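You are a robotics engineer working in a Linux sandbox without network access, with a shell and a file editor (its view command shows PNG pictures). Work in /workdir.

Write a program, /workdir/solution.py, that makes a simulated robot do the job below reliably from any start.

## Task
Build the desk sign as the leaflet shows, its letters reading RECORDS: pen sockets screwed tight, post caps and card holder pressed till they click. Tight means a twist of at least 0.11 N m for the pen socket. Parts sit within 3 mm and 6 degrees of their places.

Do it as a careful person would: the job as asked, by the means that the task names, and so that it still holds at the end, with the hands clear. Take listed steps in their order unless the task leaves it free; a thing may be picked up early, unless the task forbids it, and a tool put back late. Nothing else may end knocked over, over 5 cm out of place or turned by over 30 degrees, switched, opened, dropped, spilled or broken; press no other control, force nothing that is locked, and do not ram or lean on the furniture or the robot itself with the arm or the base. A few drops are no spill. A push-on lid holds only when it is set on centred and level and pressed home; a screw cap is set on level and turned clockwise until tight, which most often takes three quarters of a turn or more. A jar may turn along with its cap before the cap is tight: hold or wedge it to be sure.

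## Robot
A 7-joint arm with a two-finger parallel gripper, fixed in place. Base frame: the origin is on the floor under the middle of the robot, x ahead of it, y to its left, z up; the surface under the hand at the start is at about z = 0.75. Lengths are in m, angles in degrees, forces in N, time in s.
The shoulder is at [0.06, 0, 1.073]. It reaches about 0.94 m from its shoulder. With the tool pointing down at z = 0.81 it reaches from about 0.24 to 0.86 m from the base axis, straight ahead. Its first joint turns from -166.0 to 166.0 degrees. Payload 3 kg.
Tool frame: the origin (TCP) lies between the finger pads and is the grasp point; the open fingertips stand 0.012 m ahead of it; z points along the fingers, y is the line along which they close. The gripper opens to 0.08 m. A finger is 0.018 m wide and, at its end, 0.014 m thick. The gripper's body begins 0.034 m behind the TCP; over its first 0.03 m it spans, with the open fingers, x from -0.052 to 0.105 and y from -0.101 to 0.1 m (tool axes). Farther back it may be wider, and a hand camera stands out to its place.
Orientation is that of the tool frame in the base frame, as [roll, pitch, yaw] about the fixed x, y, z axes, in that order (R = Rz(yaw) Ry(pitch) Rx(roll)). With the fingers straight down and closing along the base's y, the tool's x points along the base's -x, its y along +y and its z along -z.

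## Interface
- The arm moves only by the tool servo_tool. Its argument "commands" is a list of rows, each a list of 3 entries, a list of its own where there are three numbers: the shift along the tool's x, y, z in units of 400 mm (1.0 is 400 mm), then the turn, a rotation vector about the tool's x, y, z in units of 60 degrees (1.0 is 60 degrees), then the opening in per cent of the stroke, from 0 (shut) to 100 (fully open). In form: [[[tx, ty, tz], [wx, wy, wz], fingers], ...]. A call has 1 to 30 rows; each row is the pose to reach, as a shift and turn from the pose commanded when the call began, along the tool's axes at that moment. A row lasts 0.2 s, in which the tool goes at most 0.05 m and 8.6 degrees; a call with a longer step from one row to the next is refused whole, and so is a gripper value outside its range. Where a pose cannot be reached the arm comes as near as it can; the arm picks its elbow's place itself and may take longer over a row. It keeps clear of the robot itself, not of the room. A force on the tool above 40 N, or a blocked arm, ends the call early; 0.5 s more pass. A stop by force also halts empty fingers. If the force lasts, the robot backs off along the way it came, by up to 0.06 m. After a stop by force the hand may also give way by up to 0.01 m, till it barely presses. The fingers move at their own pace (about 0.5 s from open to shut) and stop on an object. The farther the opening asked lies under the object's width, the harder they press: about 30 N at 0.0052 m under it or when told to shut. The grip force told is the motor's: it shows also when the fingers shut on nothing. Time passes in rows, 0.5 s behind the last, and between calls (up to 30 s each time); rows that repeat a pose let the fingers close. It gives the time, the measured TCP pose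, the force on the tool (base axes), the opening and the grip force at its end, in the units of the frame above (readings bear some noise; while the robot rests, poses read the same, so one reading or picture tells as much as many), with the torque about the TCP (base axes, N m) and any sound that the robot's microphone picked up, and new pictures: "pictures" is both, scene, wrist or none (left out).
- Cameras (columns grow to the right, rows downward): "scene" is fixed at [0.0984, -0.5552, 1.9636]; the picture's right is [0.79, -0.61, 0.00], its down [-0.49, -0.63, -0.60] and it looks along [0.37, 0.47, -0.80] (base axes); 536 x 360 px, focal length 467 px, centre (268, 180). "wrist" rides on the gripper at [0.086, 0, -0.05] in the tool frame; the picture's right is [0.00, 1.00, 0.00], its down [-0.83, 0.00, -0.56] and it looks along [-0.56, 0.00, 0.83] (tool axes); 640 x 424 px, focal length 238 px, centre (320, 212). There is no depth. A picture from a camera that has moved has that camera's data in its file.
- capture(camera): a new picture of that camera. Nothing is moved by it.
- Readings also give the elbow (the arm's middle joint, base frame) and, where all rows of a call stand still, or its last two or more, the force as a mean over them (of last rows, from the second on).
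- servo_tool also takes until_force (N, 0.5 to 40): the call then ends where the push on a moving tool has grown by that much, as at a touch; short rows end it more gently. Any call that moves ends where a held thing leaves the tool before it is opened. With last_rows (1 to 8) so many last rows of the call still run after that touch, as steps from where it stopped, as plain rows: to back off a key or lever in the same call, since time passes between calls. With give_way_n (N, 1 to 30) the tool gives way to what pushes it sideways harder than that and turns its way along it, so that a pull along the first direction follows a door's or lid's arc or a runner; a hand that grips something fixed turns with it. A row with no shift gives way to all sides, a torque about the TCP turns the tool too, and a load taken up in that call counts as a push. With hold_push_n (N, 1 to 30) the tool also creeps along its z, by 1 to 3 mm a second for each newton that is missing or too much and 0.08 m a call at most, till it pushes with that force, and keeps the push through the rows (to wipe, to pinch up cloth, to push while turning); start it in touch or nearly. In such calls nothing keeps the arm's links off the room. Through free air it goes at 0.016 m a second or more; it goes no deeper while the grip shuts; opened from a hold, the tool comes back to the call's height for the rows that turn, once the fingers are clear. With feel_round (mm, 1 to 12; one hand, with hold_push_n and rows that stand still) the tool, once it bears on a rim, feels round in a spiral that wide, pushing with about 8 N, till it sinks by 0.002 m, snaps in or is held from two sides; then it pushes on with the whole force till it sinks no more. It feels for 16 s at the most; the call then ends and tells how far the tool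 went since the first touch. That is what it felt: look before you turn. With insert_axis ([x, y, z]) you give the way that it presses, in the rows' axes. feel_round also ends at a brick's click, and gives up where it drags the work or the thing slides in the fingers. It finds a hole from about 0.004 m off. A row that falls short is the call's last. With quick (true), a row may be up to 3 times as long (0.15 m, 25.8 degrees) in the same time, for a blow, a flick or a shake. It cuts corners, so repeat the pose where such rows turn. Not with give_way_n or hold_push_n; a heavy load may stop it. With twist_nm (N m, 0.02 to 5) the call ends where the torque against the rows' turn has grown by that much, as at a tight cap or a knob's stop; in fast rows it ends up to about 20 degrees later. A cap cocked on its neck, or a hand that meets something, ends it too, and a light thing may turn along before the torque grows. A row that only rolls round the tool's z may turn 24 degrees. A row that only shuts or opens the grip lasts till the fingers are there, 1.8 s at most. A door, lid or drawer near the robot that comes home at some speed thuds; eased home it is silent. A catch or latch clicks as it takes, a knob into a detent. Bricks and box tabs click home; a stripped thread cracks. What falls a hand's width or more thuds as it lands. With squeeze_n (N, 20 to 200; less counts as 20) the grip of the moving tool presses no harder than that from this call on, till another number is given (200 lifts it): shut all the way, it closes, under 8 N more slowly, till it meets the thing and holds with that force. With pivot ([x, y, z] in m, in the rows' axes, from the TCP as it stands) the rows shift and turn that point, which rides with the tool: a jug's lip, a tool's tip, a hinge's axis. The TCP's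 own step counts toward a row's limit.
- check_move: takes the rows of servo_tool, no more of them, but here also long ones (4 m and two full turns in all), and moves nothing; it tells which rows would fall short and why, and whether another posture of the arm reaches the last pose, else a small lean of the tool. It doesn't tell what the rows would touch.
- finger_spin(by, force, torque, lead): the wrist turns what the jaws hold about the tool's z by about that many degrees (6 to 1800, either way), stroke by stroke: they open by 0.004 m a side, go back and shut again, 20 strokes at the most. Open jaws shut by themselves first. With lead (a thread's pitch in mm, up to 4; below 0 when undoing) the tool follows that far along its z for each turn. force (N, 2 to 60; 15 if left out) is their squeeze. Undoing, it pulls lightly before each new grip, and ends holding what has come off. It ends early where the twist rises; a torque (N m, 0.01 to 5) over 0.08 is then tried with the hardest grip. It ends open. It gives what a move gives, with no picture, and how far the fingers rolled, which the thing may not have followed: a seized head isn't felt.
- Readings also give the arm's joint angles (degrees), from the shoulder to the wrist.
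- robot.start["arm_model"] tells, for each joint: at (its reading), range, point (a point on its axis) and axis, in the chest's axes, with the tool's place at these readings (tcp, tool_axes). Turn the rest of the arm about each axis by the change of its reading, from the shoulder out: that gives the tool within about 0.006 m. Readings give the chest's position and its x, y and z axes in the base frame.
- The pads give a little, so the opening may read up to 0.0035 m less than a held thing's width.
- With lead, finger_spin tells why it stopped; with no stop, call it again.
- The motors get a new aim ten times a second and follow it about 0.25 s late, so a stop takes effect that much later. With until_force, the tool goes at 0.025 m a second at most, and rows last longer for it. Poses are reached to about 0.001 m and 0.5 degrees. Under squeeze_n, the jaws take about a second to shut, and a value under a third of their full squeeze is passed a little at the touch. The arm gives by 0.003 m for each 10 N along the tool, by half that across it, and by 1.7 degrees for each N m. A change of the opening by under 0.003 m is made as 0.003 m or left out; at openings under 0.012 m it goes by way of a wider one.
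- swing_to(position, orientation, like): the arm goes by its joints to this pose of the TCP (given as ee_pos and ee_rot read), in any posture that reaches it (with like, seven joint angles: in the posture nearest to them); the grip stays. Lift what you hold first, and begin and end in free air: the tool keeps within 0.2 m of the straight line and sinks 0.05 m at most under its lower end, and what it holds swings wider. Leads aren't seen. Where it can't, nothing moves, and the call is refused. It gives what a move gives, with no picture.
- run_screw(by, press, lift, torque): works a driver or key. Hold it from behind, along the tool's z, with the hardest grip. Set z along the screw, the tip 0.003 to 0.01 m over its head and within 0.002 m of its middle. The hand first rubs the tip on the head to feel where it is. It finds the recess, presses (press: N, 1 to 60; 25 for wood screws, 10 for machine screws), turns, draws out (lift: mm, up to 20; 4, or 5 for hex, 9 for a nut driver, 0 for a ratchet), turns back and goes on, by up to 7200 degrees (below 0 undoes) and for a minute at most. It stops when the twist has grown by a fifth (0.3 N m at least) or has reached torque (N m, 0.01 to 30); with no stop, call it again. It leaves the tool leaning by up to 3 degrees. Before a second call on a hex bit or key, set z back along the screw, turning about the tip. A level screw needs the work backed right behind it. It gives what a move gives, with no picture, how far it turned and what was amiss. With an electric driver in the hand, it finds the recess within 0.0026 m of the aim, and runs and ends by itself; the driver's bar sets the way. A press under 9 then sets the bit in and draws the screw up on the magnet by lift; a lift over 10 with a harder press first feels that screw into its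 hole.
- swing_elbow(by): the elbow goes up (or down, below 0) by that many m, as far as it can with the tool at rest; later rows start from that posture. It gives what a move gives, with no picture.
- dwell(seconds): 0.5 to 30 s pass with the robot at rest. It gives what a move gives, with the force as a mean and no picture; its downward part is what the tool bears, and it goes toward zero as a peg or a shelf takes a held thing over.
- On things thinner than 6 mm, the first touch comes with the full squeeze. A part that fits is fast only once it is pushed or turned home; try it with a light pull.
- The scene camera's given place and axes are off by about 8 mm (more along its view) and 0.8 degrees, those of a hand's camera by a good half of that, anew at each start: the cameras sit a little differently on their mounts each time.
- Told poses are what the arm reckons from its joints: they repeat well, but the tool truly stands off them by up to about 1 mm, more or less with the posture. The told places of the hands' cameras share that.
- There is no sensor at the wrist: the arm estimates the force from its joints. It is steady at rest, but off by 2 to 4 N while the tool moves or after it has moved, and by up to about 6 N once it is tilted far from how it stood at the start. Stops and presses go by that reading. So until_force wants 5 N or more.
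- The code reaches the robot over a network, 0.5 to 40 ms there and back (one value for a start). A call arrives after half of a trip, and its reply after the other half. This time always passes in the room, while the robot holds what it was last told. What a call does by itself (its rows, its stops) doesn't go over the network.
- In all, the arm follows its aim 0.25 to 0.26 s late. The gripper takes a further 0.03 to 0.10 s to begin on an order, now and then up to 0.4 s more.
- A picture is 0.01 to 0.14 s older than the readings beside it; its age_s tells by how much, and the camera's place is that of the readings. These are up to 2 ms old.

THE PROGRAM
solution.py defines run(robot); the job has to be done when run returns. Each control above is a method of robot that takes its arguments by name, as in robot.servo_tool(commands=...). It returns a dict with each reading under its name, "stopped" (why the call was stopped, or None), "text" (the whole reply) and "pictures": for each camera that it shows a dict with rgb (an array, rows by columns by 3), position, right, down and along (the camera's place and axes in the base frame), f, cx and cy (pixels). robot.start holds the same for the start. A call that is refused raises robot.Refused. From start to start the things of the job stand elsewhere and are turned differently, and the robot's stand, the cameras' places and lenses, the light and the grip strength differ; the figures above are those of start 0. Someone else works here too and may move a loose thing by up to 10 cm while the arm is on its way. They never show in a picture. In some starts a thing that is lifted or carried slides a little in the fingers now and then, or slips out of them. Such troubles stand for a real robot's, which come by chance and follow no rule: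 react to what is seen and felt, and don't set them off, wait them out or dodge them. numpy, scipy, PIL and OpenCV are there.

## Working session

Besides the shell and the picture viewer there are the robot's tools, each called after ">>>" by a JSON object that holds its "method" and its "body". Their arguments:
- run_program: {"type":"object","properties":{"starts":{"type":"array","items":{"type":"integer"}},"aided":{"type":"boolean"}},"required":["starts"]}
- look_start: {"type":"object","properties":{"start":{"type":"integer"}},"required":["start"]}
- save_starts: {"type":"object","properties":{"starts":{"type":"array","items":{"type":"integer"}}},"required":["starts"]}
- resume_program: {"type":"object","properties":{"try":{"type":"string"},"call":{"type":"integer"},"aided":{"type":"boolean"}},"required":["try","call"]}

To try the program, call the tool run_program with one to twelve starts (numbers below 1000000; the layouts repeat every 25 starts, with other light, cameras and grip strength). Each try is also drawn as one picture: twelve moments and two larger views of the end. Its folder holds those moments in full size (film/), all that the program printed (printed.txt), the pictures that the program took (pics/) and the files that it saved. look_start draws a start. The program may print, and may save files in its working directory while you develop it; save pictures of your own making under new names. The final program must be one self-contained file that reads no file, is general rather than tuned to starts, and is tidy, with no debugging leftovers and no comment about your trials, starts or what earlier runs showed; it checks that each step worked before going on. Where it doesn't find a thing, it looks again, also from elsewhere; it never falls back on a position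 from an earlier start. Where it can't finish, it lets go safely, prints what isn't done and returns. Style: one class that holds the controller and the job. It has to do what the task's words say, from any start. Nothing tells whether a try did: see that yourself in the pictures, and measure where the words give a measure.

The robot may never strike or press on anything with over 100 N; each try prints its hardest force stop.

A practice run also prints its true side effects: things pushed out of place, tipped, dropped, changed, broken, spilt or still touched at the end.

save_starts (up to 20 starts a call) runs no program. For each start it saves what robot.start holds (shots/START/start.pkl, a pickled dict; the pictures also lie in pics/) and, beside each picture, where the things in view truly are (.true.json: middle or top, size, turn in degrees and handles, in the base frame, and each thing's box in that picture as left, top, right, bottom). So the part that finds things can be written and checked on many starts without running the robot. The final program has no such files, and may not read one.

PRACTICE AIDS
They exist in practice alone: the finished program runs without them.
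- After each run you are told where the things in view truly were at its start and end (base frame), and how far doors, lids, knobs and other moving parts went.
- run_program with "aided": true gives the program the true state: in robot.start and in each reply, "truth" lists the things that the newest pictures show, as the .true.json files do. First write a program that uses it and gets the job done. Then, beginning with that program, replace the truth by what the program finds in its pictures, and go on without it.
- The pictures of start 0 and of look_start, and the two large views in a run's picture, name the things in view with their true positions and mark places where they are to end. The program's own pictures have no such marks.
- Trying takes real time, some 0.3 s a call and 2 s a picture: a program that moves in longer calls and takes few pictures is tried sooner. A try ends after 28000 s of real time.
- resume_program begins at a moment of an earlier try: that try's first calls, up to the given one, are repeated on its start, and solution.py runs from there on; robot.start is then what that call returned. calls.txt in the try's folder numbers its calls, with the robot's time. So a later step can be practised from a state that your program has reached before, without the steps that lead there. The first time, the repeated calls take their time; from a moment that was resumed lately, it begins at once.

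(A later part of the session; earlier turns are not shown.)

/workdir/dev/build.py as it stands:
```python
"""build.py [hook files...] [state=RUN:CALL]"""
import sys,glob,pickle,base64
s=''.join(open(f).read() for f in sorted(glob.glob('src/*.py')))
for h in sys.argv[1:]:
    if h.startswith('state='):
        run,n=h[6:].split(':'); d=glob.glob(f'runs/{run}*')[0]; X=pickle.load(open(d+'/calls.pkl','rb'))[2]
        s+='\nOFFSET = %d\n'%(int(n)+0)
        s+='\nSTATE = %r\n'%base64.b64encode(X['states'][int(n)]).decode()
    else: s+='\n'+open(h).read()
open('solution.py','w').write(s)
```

```bash
cd /workdir && cat src/h_motion.py src/g_read.py
```

```text
# ---------------------------------------------------------------- the controller and the job

TOUR = [((0, -170), (0, -230)), ((-230, -130), (-200, -230)), ((-380, -90), (-400, -200)), ((-380, 80), (-410, 0)),
        ((-380, 170), (-390, 180)), ((-280, 170), (-280, 170)), ((-260, 50), (-230, -10)), ((260, 50), (230, -10)),
        ((280, 190), (270, 180)), ((380, 190), (380, 190)), ((380, 60), (410, 0)), ((380, -90), (400, -190)),
        ((230, -110), (200, -200))]     # seen from the plinth (mm): where the camera looks, and from where
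SAG = 25 * MM               # how far a carried part may have slid down in the fingers unnoticed
BETWEEN_TRAYS = 130 * MM    # how far aside a part may be put without blocking a tray
MOST_TRIES = 24             # the steps that may go into one seat, clearing and searching included


class Trouble(Exception):
    """A step did not go as it should."""


class SignBuilder:
    def __init__(self, robot):
        self.robot = robot
        self.arm = arm_model(robot.start)
        self.opening = WIDE                 # what the fingers were last told
        self.mount = np.eye(4)              # the camera's true pose, from its told one
        self.site = None                    # where the plinth stood at first
        self.plinth, self.trays = None, []
        self.drawn = {}                     # the trays that were drawn forward, with where they stood
        self.fixtures = []                  # plinth, trays and leaflet
        self.things = []                    # the parts, as far as they are found
        self.held = None
        self.seated = {}                    # by seat, the parts that are home
        self.tried = Counter()              # by seat, how often a part was brought to it
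        self.fastened = set()               # the seats where a part was screwed tight or clicked
        self.lost = []                      # the parts that weren't where they seemed to be
        self.failed = []                    # the poses of the hand in which it failed to take a part
        self.cleared = np.zeros((0, 3))     # the places where a part was in the way
        self.last = None                    # the part that was handled last
        self.slack = 0.0                    # how much of the margin round things is given up in a tight place
        self.clicked = False
        self.chance = np.random.default_rng(0)
        self.gains = np.ones(3)             # what makes the camera's colours true
        self.note(robot.start)

    # ------------------------------------------------------------ moving

    def note(self, reply):
        self.reply, self.gap = reply, reply['finger_gap']
        self.joints = np.array(reply['joint angles'])
        self.clicked |= any(sound in str(reply.get('heard')) for sound in ('click', 'snap'))
        self.tool = pose(reply['ee_pos'], Rotation.from_euler('xyz', reply['ee_rot'], degrees=True).as_matrix())
        if self.held:
            self.held.T = self.tool @ self.held.in_hand

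    def send(self, poses, **options):
        """One call that takes the hand through the poses; gives why it stopped early, if so."""
        steps = inverse(self.tool) @ np.array(poses)
        turns = Rotation.from_matrix(steps[:, :3, :3]).as_rotvec(degrees=True)
        rows = [[(step[:3, 3] / 0.4).tolist(), (angle / 60).tolist(), float(100 * self.opening / WIDE)]
                for step, angle in zip(steps, turns)]
        self.note(self.robot.servo_tool(commands=rows, **options))
        if self.held and self.gap < max(self.held.width - 4.5 * MM, 1 * MM):
            thing, self.held = self.held, None
            self.forget(thing)
            raise Trouble(f'the {thing.kind.name} slipped out')
        return self.reply['stopped']

    def settle(self, goal, within, tries=2):
        """Takes up what the hand is off its goal."""
        for _ in range(tries):
            if not same_pose(goal, self.tool, within / MM, within / MM / 2):
                self.send([*waypoints(self.tool, goal), goal])

    def follow_path(self, path):
        for k in range(0, len(path), 22):
            some = path[k:k + 22]
            if self.send([*some, some[-1]]):
                raise Trouble(f"the arm was {self.reply['stopped']}")
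            if norm((some[-1] - self.tool)[:3, 3]) > 15 * MM:
                raise Trouble('the arm fell short')

    def creep(self, goal, force=7, stride=1.5 * MM, **options):
        """Goes slowly to the goal; tells whether it met something on the way."""
        path = waypoints(self.tool, goal, stride=stride, swing=1.0)
        return any(self.send(path[k:k + 30], until_force=force, **options) for k in range(0, len(path), 30))

    def ease_off(self):
        """Takes back the push with which the hand bears down."""
        if self.reply['ft_force'][2] > 4:
            self.send([shifted(self.tool, 0.45 * MM * self.reply['ft_force'][2] * UP)] * 2)

    def rise(self, by, stride=0.02):
        self.ease_off()
        self.follow_path(waypoints(self.tool, shifted(self.tool, by * UP), stride=stride))

    def blockers(self, *left_out):
        """The boxes of everything that stands on the desk or is in the hand."""
        things = [thing for thing in self.fixtures + self.things if thing not in left_out]
        return np.vstack([moved_boxes(self.site, SURROUNDINGS[1:]), boxes_of(*things)])

    def world(self, *left_out):
        """The boxes that the hand has to keep clear of: also under the caps, and where a lost part was."""
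        eaves = [moved_boxes(thing.T, block(25, 25, -64, 0)) for thing in self.seated.values() if thing.kind is CAP]
        ghosts = [thing for kind in filter(self.missing, PARTS)
                  for thing in [thing for thing in self.lost if thing.kind is kind][-self.missing(kind):]]
        boxes = np.vstack([self.blockers(self.held, *left_out), boxes_of(*ghosts), *eaves])
        boxes[:, 3, :3] = np.maximum(boxes[:, 3, :3] - self.slack, 2.5 * MM)
        return np.vstack([moved_boxes(self.site, SURROUNDINGS[:1]), boxes])

    def haze(self, less=0):
        """The layer over the desk in which parts that aren't found may stand."""
        height = max([70] + [kind.size[2] / MM + 30 for kind in filter(self.missing, PARTS)])
        return block(3000, 3000, 0, height - less, self.site)

    def load_boxes(self):
        return moved_boxes(self.held.in_hand, self.held.kind.boxes) if self.held else NO_BOXES

    def movers(self):
        """The boxes of the hand and of what it holds, in the tool's frame."""
        return np.vstack([HAND_BODY, finger_boxes(max(self.gap, self.opening)), self.load_boxes()])

    def crossings(self, goal):
        """The stops on the ways to a goal: level ones from low to high, then ones that draw a stretched arm in."""
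        ends = (self.tool, goal)
        for height in max(goal[2, 3], self.tool[2, 3]) + np.array([0, 1, 2, 3, 4, 5, 6, 8, 10, 13, 16, 20]) * 0.015:
            a, b = (shifted(T, (height - T[2, 3]) * UP) for T in ends)
            yield [a, b]
            yield [a, *(hand(T[:3, 3], yaw_and_lean(T)[0]) for T in (a, b)), b]
        for lifts, height in itertools.product(itertools.product((0.09, 0.04, 0), repeat=2), (0.2, 0.3)):
            a, b = (shifted(T, lift * UP) for T, lift in zip(ends, lifts))
            drawn_in = [T[:2, 3] * min(0.7 / norm(T[:2, 3]), 1) for T in ends]
            yield [a, *(hand([*p, DESK + height], yaw_and_lean(T)[0]) for p, T in zip(drawn_in, ends)), b]

    def route(self, goal):
        """The first way up and across that is clear and within the joints' range; it ends over the goal."""
        world, movers, haze, sagged = self.world(), self.movers(), NO_BOXES, NO_BOXES
        if norm((goal - self.tool)[:2, 3]) > 0.12:
            haze, sagged = self.haze(), moved_boxes(pose(-SAG * self.tool[2, :3]), self.load_boxes())

        def is_clear(p, q, main, long_way):
            own, others = (np.vstack([movers, sagged]), np.vstack([world, haze])) if main else (movers, world)
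            swept = moved_boxes(waypoints(p, q, long_way and main, 0.015), own)
            return clearance(swept, others, 8 * MM).min() >= 8 * MM

        for stops, long_way in itertools.product(self.crossings(goal), (False, True)):
            legs = [(p, q, 2 * k == len(stops)) for k, (p, q) in enumerate(zip([self.tool, *stops], stops))]
            if all(is_clear(*leg, long_way) for leg in legs[1:]):
                path = [T for p, q, main in legs if not np.allclose(p, q, atol=1e-4)
                        for T in waypoints(p, q, long_way and main)]
                whole = np.array([*path, *waypoints(stops[-1], goal)])
                trail, miss = follow(self.arm, [self.joints], whole[:, None], 7)
                room = joint_room(self.arm, np.vstack([self.joints, trail[:, 0]]))
                if (miss < 0.003 and room.min() >= min(0, room[0] - 0.5)
                        and arm_clearance(self.arm, trail[:, 0], world).min() > 0):
                    return path
        return None

    def raise_elbow(self):
        """Brings the elbow back up where it has drifted aside."""
        upright = postures(self.arm, [self.tool])[0]
        sunk = forward(self.arm, upright)[2][0, 3, 2] - forward(self.arm, self.joints[None])[2][0, 3, 2]
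        if sunk > 0.015:
            self.note(self.robot.swing_elbow(by=float(sunk)))

    def regroup(self):
        """Takes the hand to the front of the desk, and the arm into its usual posture if it has turned over."""
        if abs(self.joints[2]) > 90:
            shoulder = self.arm.points[0]
            high = hand(shoulder + 0.53 * unit((self.tool[:3, 3] - shoulder) * [1, 1, 0]), yaw_and_lean(self.tool)[0])
            self.follow_path(self.route(high) or [])
            if norm((high - self.tool)[:2, 3]) < 15 * MM:
                self.note(self.robot.swing_to(position=self.reply['ee_pos'], orientation=self.reply['ee_rot'],
                                              like=postures(self.arm, [self.tool])[0][0].tolist()))
        self.follow_path(self.route(self.site @ hand((0, -0.2, 0.25), 90)) or [])
        self.raise_elbow()

    def travel(self, goal, within=2 * MM):
        path = self.route(goal)
        if path is None:
            self.regroup()
            path = self.route(goal)
        if path is None:
            raise Trouble('the arm has no clear way there')
        if norm((goal - self.tool)[:2, 3]) > 0.05 or norm(turn_between(self.tool, goal)) > 20:
            self.follow_path(path)
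            self.raise_elbow()
            path = []
        over = path[-1] if path else self.tool
        self.follow_path(path + list(waypoints(over, goal)) * bool(norm((goal - over)[:3, 3]) > 1 * MM))
        self.settle(goal, within)

    def strains(self, tools, opening, world, others, *room):
        """What each pose of the hand costs: in the world and for the joints, then by each of the others."""
        costs = np.zeros((1 + len(others), len(tools)))
        costs[0], opening = tightness(tools, opening, world, *room), np.broadcast_to(opening, len(tools))
        free = np.flatnonzero(np.isfinite(costs[0]))
        if len(free):
            rough = (tools[free, :3] * [20, 20, 20, 100]).round().reshape(len(free), -1)
            _, some, like = np.unique(rough + 0.0, axis=0, return_index=True, return_inverse=True)
            q, spare = postures(self.arm, tools[free[some]])
            above = follow(self.arm, q, [shifted(tools[free[some]], 0.05 * k * UP) for k in (1, 2)])[0][-1]
            spare = np.minimum(spare, joint_room(self.arm, above))
            costs[0, free] += np.where(spare > 4, 2 * np.maximum(1 - spare / 20, 0) ** 2, np.inf)[like.ravel()]
            for cost, boxes in zip(costs, [world, *others]):
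                cost[free] += np.where(arm_clearance(self.arm, q, boxes) > 8 * MM, 0, np.inf)[like.ravel()]
            for cost, boxes in zip(costs[1:], others):
                cost[free] += tightness(tools[free], opening[free], boxes, *room)
        return costs

    def strain(self, tools, opening, world, *room):
        return self.strains(tools, opening, world, [], *room)[0]

    # ------------------------------------------------------------ looking

    def snap(self):
        view = make_view(self.robot.capture(camera='wrist')['pictures']['wrist'], self.tool, self.gap)
        view.T, view.gains = view.told @ self.mount, self.gains
        return view

    def look_at(self, point, eye, yaw=None, tilt=-15):
        """A picture of the point from the eye, or from as near to it as the hand gets."""
        inward = unit((self.arm.points[0] - eye) * [1, 1, 0])
        moves = np.array([back * inward + up * UP for back in (0, 0.03, 0.06, 0.1, 0.15)
                          for up in (0, 0.025, 0.05, 0.08, 0.12)])
        now = yaw_and_lean(self.tool)[0] if yaw is None else yaw
        angles = np.array(list(itertools.product(range(-180, 180, 15), range(-30, 31, 15))))
        tools = np.tile([hand((0, 0, 0), now + a, b) for a, b in angles], (len(moves), 1, 1, 1))
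        tools[..., :3, 3] = eye + moves[:, None] - (tools @ CAMERA)[..., :3, 3]
        sight = unit(np.einsum('mi,maij->maj', point - eye - moves, (tools @ CAMERA)[..., :3, :3]))
        cost = (norm(moves)[:, None] / 0.03 + (norm(sight - unit(np.array([0, -0.15, 1]))) / 0.4) ** 4
                + np.abs(angles[:, 0]) / (120 if yaw is None else 30) + np.abs(angles[:, 1] - tilt) / 30)
        world = self.world()
        cost += 5 * np.array([hidden(eye + move, point[None], world, -2 * MM) for move in moves])
        order = np.argsort(cost.ravel())[:1500]
        tools, cost = tools.reshape(-1, 4, 4)[order], cost.ravel()[order]
        world = np.vstack([world, self.haze(40)])
        best = (np.inf, None)
        for k in range(0, len(cost), 50):
            if cost[k] < best[0]:
                total = cost[k:k + 50] + self.strain(tools[k:k + 50], WIDE, world, 20 * MM, 10 * MM)
                best = min(best, (total.min(), k + total.argmin()), key=lambda pair: pair[0])
        if best[1] is None:
            raise Trouble('the hand cannot get a look there')
        if not self.held:
            self.opening = WIDE
        self.travel(tools[best[1]], 6 * MM)
        return self.snap()

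    def look_near(self, frame, point, eye, **how):
        """As look_at, with the places in mm in some frame."""
        return self.look_at(place(frame, np.array(point) * MM), place(frame, np.array(eye) * MM), **how)

# ---------------------------------------------------------------- reading the parts
# A part's outline leaves open which way round it is. Its print and its holes tell that.

WORD = 'RECORDS'
DOT = 0.5       # mm between the points at which a printed face is looked up


def inks(drawing, cell):
    """The patches of ink that a drawing shows side by side, its cells so many mm wide."""
    patches = zip(*(line.split() for line in drawing.strip().splitlines()))
    patches = [np.float32([['.:+#'.index(c) for c in row] for row in patch]) for patch in patches]
    return [cv2.resize(patch, None, fx=cell / DOT, fy=cell / DOT) for patch in patches]


LETTER.labels = 'RECODS'
LETTER.prints = [(at(0, -7.9, 26) @ turn('x', 90), inks("""
    .#####+:...... ..:++++++#+... ......:+++:... .....:++:..... .++++++::..... .....::+:.....
    .#######+..... ..:########... ....:#######:. ...:######:... :########+.... ....+#####:...
    .###::###:.... ..:##++++++... ...+####+###+. ..+###++###:.. :###++#####... ...+######+...
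    .##+...##+.... ..:##:........ ..+##+....:++. ..##+....##+.. :##.....+##+.. ...##+..:++...
    .##+...##+.... ..+##......... .:##+......... .+#+......##:. :##......+##.. ...##:........
    .##+..:##+.... ..+##:........ .+#+.......... .##:......+#+. :##.......##:. ...###:.......
    .###+####..... ..+###++++:... .##+.......... .##.......:#+. :##.......+#+. ...:###+......
    .#######:..... ..:#######+... .##:.......... :##.......:#+. :##.......+#+. ....+####:....
    .###+###+..... ..+###++++:... .##:.......... .##.......:#+. :##.......+#+. .....:####....
    .##+..###:.... ..+##:........ .##+.......... .##:......+#+. :##.......##:. .......+##+...
    .##+..:###.... ..:##......... .+##.......... .+#+......##:. :##......:##.. ........+##...
    .##+...:##+... ..:##:........ ..###......:+. .:##:....+##.. :##.....:##+.. ..:#....+##...
    .##+....+##:.. ..+##+::::+... ..:###+:::+##. ..+###++###:.. :##+:++####... ..:##:::##+...
    .##+.....###.. ..+########:.. ...:########+. ...+######:... :########+.... ..:#######:...
    .++:.....:++:. ..:########... ....:++###+:.. ....:+#++:.... :######+:..... ...:+####:....
    .............. .............. .............. .............. .............. ..............
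    """, 1.6)), (at(0, 0, 44), inks("""
    ..:::+:... ...:::::.. ....:::... ...:++:... ..:::::... ...::::...
    .:######:. ..+#####:. ..:####+.. ..+####+.. .+#####+.. ..+####+..
    .:######+. ..+#####:. ..######+. .:######:. .+######:. .:######:.
    .:##:.+##. ..+##+::.. .:##+:###. .+##.:##+. .+##..##+. .:##::##+.
    .:##..:##. ..+##..... .:##..+##. .+#+..+#+. .+#+..##+. .+##..:+:.
    .:##..+##. ..+##..... .:##..+##. .+#+..+#+. .+#+..+#+. .:##:.....
    .:##+:##+. ..+##:.... .:##..:+:. .+#+..+#+. .+#+..+#+. ..###:....
    .:######:. ..+####+.. .:##...... .+#+..+#+. .+#+..+#+. ..:###:...
    .:######.. ..+#####.. .:##...... .+#+..+#+. .+#+..+#+. ...:###:..
    .:##+:##+. ..+##++:.. .:##...... .+#+..+#+. .+#+..+#+. ....:###..
    .:##..+#+. ..+##..... .:##..:#+. .+#+..+#+. .+#+..+#+. .....:##+.
    .:##..+#+. ..+#+..... .:##..+##. .+#+..+#+. .+#+..+#+. .:#+..##+.
    .:##..+#+. ..+#+..... .:##..+##. .+##..##+. .+#+..+#+. .+##..+#+.
    .:##..+#+. ..+##:.... .:##+:###. .+##::##+. .+##..##+. .:##::##+.
    .:##:.+##. ..+#####:. ..######+. .:######:. .+######:. .:######:.
    .:##:.+##. ..+#####:. ..:#####.. ..:####:.. .+#####+.. ..+####+..
    ..++..:+:. ...++++:.. ....:+:... ....::.... .:++++:... ....:::...
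    """, 0.75))]
for label in 'OS':      # on top, these two are the same either way round
    ink = LETTER.prints[1][1][LETTER.labels.index(label)]
    ink[:] = (ink + ink[::-1, ::-1]) / 2
PACK.prints = [(side @ at(0, -6, 40) @ turn('x', 90), inks("""
    ....................................
    .+#++:#.#...+#++:...++++.+:.:#:+#++.
    .+:..:#.#...++.....++..+:+:.:#..#...
    .+#++:#.#...+###:..++..+++:.:#..#...
    .#+:::#.#...++.....++..#:++.:+..#...
    .#:..:#.###++##++...+##+.:#+#:..#...
    ..........:...::.....:.....:........
    """, 2.0)) for side in spins(180)]
PLATE.prints = [(side @ at(0, -2.5, 30.5) @ turn('x', 90), [-gold for gold in inks("""
    ..............................................................
    .:+++++::++:.:+:.:++++:.:++:.:++:++::+++::..:++::+++::..:++:..
    .:##::::.+#+..+..#+..+#:.+#:..+:.+#..+#.:#+..+#..##..::.#:.::.
    .:++..:..++#+.+.:#:..:#+.+#:..+..+#..+#..##..##..##..:.:#+....
    ..+#++:..+:+#:+.+#:...#+.+#...+..+#..+#::#+..##..##:+:..+##+..
    ..++:::..+.:##+.+#:...#+.+#...+..+#..+#+#+...+#..##:::...:+#+.
    ..++...:.+..:##.:#:..:#+.+#:..+..+#..+#.+#:..##..##...:::..+#.
    .:+#:::+.+:..:#..+#::++..:#+:++..+#..+#:.##:.##..##:::+:+::++.
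    .::::::::+:...:...::##:...::+:..:::::+::.:++:::::++::::.:++:..
    ....................:##:......................................
    ......................:.......................................
    """, 2.0)]) for side in spins(180)]

POST_SEAMS = ([moved_edges(T, seam((9, -9, 16), (9, 9, 16), (1, 0, 0))) for T in spins(90)]
              + [seam((9, 3 * side, 16), (9, 3 * side, 88), (1, 0, 0)) for side in (-1, 1)]
              + [seam((3, 9 * side, 16), (3, 9 * side, 88), (0, side, 0)) for side in (-1, 1)]
              + [seam((3, -9, 88), (3, 9, 88), UP), np.vstack([seam((3, y, 88), (9, y, 88), UP) for y in (-3, 3)])])
for kind, marks in ((SOCKET, [mouth(circle(17), 48), mouth(circle(5), 0, -UP)]), (POST, POST_SEAMS),
                    (CAP, [mouth(rectangle(19, 19), 0, -UP)]), (POT, [mouth(circle(30.2), 34)])):
    kind.tells = [make_shape([rows], [kind.boxes]) for rows in marks]


def sharpened(image, blur):
    return cv2.GaussianBlur(image, (0, 0), blur) - cv2.GaussianBlur(image, (0, 0), 2.0 / DOT)


def print_evidence(view, frame, patches, blockers):
    """For each patch of ink, how much a face in the picture speaks for it or against it."""
    sight = view.T[:3, 3] - frame[:3, 3]
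    pixel, facing = norm(sight) / view.f / MM, unit(sight) @ frame[:3, 2]
    rows, columns = np.array(patches[0].shape) + 4
    x, y = np.meshgrid(np.arange(columns) - columns / 2 + 0.5, rows / 2 - 0.5 - np.arange(rows))
    X = place(frame, np.dstack([x, y, 0 * x]) * DOT * MM)
    if facing < 0.2 or in_sight(view, X[2::5, 2::5].reshape(-1, 3), blockers).mean() < 0.9:
        return np.zeros(len(patches))
    seen = sample(view.rgb, project(view, X)).mean(2).astype(np.float32)
    seen = sharpened(-seen / (np.percentile(seen, 80) + 1), 0.5)
    blur = min(0.5 * pixel / np.sqrt(facing), 1.5) / DOT
    agreed = [cv2.matchTemplate(seen, sharpened(np.pad(patch, 2), blur)[2:-2, 2:-2], cv2.TM_CCOEFF_NORMED).max()
              for patch in patches]
    agreed = np.maximum(agreed, 0) ** 2 * seen.var() / (seen.var() + 0.015 ** 2)
    return min(facing / pixel ** 2, 1) * (-np.log(1.02 - agreed) - 0.4)


def hole_evidence(view, tells, T, blockers):
    """How much the picture speaks for the rims of a part's holes, or against them."""
    edges = edges_in_view(tells, T, view, blockers)
    if len(edges.X) < 8:
        return 0.0
    sight = view.T[:3, 3] - edges.X.mean(0)
    pixel, facing = norm(sight) / view.f / MM, unit(sight) @ T[:3, :3] @ tells.edges[0, 6:9]
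    offset, clear = seek_edges(view, edges, 2)
    return 2 * edges.share * min(facing / pixel, 1) ** 2 * (np.mean(clear / (1 + (offset / 1.5) ** 2)) - 0.4)


def read(thing, view, blockers):
    """Adds what a picture says for each way round that a thing may be, and for each of its labels."""
    kind, more = thing.kind, np.zeros((len(thing.kind.ways), len(thing.kind.labels)))
    for row, T in zip(more, thing.T @ kind.ways):
        for frame, patches in kind.prints:
            row += print_evidence(view, T @ frame, patches, blockers)
        for tells in kind.tells:
            row += hole_evidence(view, tells, T, blockers)
    thing.evidence = thing.evidence + more


def unsettle(thing):
    """A post may roll a quarter turn and look much the same: what was read of it before then counts little."""
    if thing.kind is POST:
        thing.evidence = np.maximum(thing.evidence - thing.evidence.max(), -0.25)


def reads_as(label, T, views, blockers):
    """Whether the pictures leave it open that a letter block at this pose has that letter on its front."""
    frame, patches = LETTER.prints[0]
    evidence = sum((print_evidence(view, T @ frame, patches, blockers) for view in views), np.zeros(len(patches)))
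    return evidence[LETTER.labels.index(label)] >= max(evidence.max() - 0.5, 0)


def turn_right_way(thing, label=' '):
    """Gives a thing the pose that its evidence favours; tells how sure that is and whether it changed."""
    ways, column = thing.kind.ways, thing.evidence[:, thing.kind.labels.index(label)]
    best, lead = column.argmax(), np.diff(np.sort(np.r_[-9, column]))[-1]
    alike = np.einsum('aij,btij->abt', (ways[best] @ ways)[:, :3, :3], (ways[:, None] @ thing.kind.twins)[..., :3, :3])
    thing.T, thing.evidence = thing.T @ ways[best], thing.evidence[alike.max(2).argmax(1)]
    return lead, best != 0
```

```bash
cd /workdir && python dev/build.py dev/hook.py && rm -rf /tmp/src_045 && cp -r src /tmp/src_045 && grep -c EXPERIMENT solution.py && tail -n 60 solution.py
```

```text
3
    def work_on(s, seat):
        s.keep(); log('STEP', s.n(), SEATS.index(seat), seat.kind.name, seat.label); return super().work_on(seat)
    def misfit(s, thing, seat):
        m = super().misfit(thing, seat)
        if m < 3: log('   misfit %.2f' % m)
        return m
    def see_lean(s, pen, seat):
        super().see_lean(pen, seat); s.tr(pen.kind.name, pen.T); log('   LEAN', s.n(), pen.kind.name, np.round(pen.T[:3, 2] @ s.site[:3, :2] * 57.3, 1))
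    def forget(s, thing): log('  FORGET', s.n(), thing.kind.name, brief(thing.T, s.site)); super().forget(thing)
    def adopt(s, *a):
        k = len(s.things); super().adopt(*a)
        if EXTRA.get('surveyed') or STATE:
            for t in s.things[k:]: log('  FOUND', s.n(), t.kind.name, '%.2f' % t.score, brief(t.T, s.site))
    def bring_over(s, *a): s.keep(); log('  OVER', s.n()); r = s.goal = super().bring_over(*a); s.keep(); return r
    def n(s): return '#%d' % len(s.robot.calls)
    def tr(s, name, T): EXTRA['trace'].append((len(s.robot.calls), name, T)); EXTRA.update(mount=s.mount, gains=s.gains, plinth=s.site)
    def survey(s):
        super().survey(); EXTRA['surveyed'] = 1; log('SURVEY', s.n(), 'plinth', np.round(s.site[:3, 3], 4), round(heading(s.site[:3, 0]), 2), ' '.join(f'{t.kind.name[-6:]}:{t.score:.2f}' for t in s.things), 'missing', [k.name for k in PARTS if s.missing(k)])
    def refit(s, thing, view, *a):
        T = thing.T
        try: return super().refit(thing, view, *a)
        finally: s.tr(thing.kind.name, thing.T); log('   refit', s.n(), thing.kind.name, '%.2f' % thing.score, brief(thing.T, s.site), delta(T, thing.T, thing.kind.centre, s.site[:3, :3]), np.round(np.sort(np.max(thing.evidence, 1))[::-1][:2], 1) if len(thing.evidence) > 1 else '')
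    def check_hold(s, view):
        T = s.held.T; super().check_hold(view); s.tr(s.held.kind.name, s.held.T); log('   hold', s.n(), '%.2f' % s.held.score, delta(T, s.held.T, s.held.kind.centre, s.tool[:3, :3]))
    def seat_seen(s, seat, view):
        T = super().seat_seen(seat, view); log('   seat', delta(s.plinth.T @ seat.T, T, axes=s.site[:3, :3])); return T
    def take(s, thing, grip, label=None, **k):
        log('  TAKE', s.n(), thing.kind.name, label, brief(thing.T, s.site), 'tool', brief(thing.T @ grip.T, s.site), 'open %.0f cost %.1f' % (grip.opening / MM, grip.cost), 'rough' if grip.rough else 'aside' if getattr(grip, 'then', 1) else 'home', 'cpu %.0f' % time.process_time())
        super().take(thing, grip, label, **k)
    def slide(s, m):
        log('  SLIDE', s.n(), 'tray' if m.things[0] in s.trays else m.things[0].kind.name, brief(m.things[0].T, s.site), 'by', np.round(m.by @ s.site[:3, :3] / MM), 'tool', brief(m.tool, s.site), 'cost %.1f' % m.cost); super().slide(m)
    def insert(s, seat, *a):
        r = super().insert(seat, *a); log('   inserted', s.n(), delta(s.goal, s.held.T, axes=s.site[:3, :3])); return r
    def follow_up(s, top, views, *a):
        T = top.T; m = super().follow_up(top, views, *a); s.tr('plinth', s.plinth.T); log('   follow', s.n(), 'plinth' if top is s.plinth else 'tray', '%.2f' % m, delta(T, top.T, axes=s.site[:3, :3])); return m
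    def stand_up(s, plate, seat): log('  STANDUP', s.n(), brief(plate.T, s.plinth.T), plate.evidence.ravel().round(1)); super().stand_up(plate, seat)
    def seek(s, kind):
        m = s.missing(kind); super().seek(kind)
        if m: log('  SEEK', s.n(), kind.name, m, '->', s.missing(kind))
_reads_as = reads_as
def reads_as(label, T, views, blockers):
    frame, patches = LETTER.prints[0]
    e = sum((print_evidence(view, T @ frame, patches, blockers) for view in views), np.zeros(len(patches))); j = LETTER.labels.index(label)
    log('   reads', label, len(views), '%.2f %.2f' % (e[j], np.delete(e, j).max())); return _reads_as(label, T, views, blockers)
def run(robot):
    spy = Spy(robot)
    try:
        if STATE:
            B = Dev.__new__(Dev); vars(B).update(Unpick(io.BytesIO(base64.b64decode(STATE))).load()); B.robot = spy
            vars(B).pop('haze', 0); vars(B).setdefault('drawn', {})
            B.reply = robot.start
            (EXPERIMENT or (lambda B: B.build(SEATS)))(B)
        else: (EXPERIMENT or Dev.run)(Dev(spy))
    except BaseException as e:
        log(traceback.format_exc()[-1500:]); log('CRASH', repr(e))
    finally:
        log('calls', len(spy.calls), 'cpu %.0f' % time.process_time())
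        builtins.print('; '.join([l[:100].replace('PRINT ', '') for l, m in zip(LOG, [0] + LOG) if l.startswith(('PRINT', 'Traceb', 'calls', 'CRASH'))][-6:]))
        open('log.txt', 'w').write('\n'.join(LOG) + '\n')
        if type(robot).__name__ != 'Replay': pickle.dump((robot.start, spy.calls, EXTRA), open('calls.pkl', 'wb'))
```

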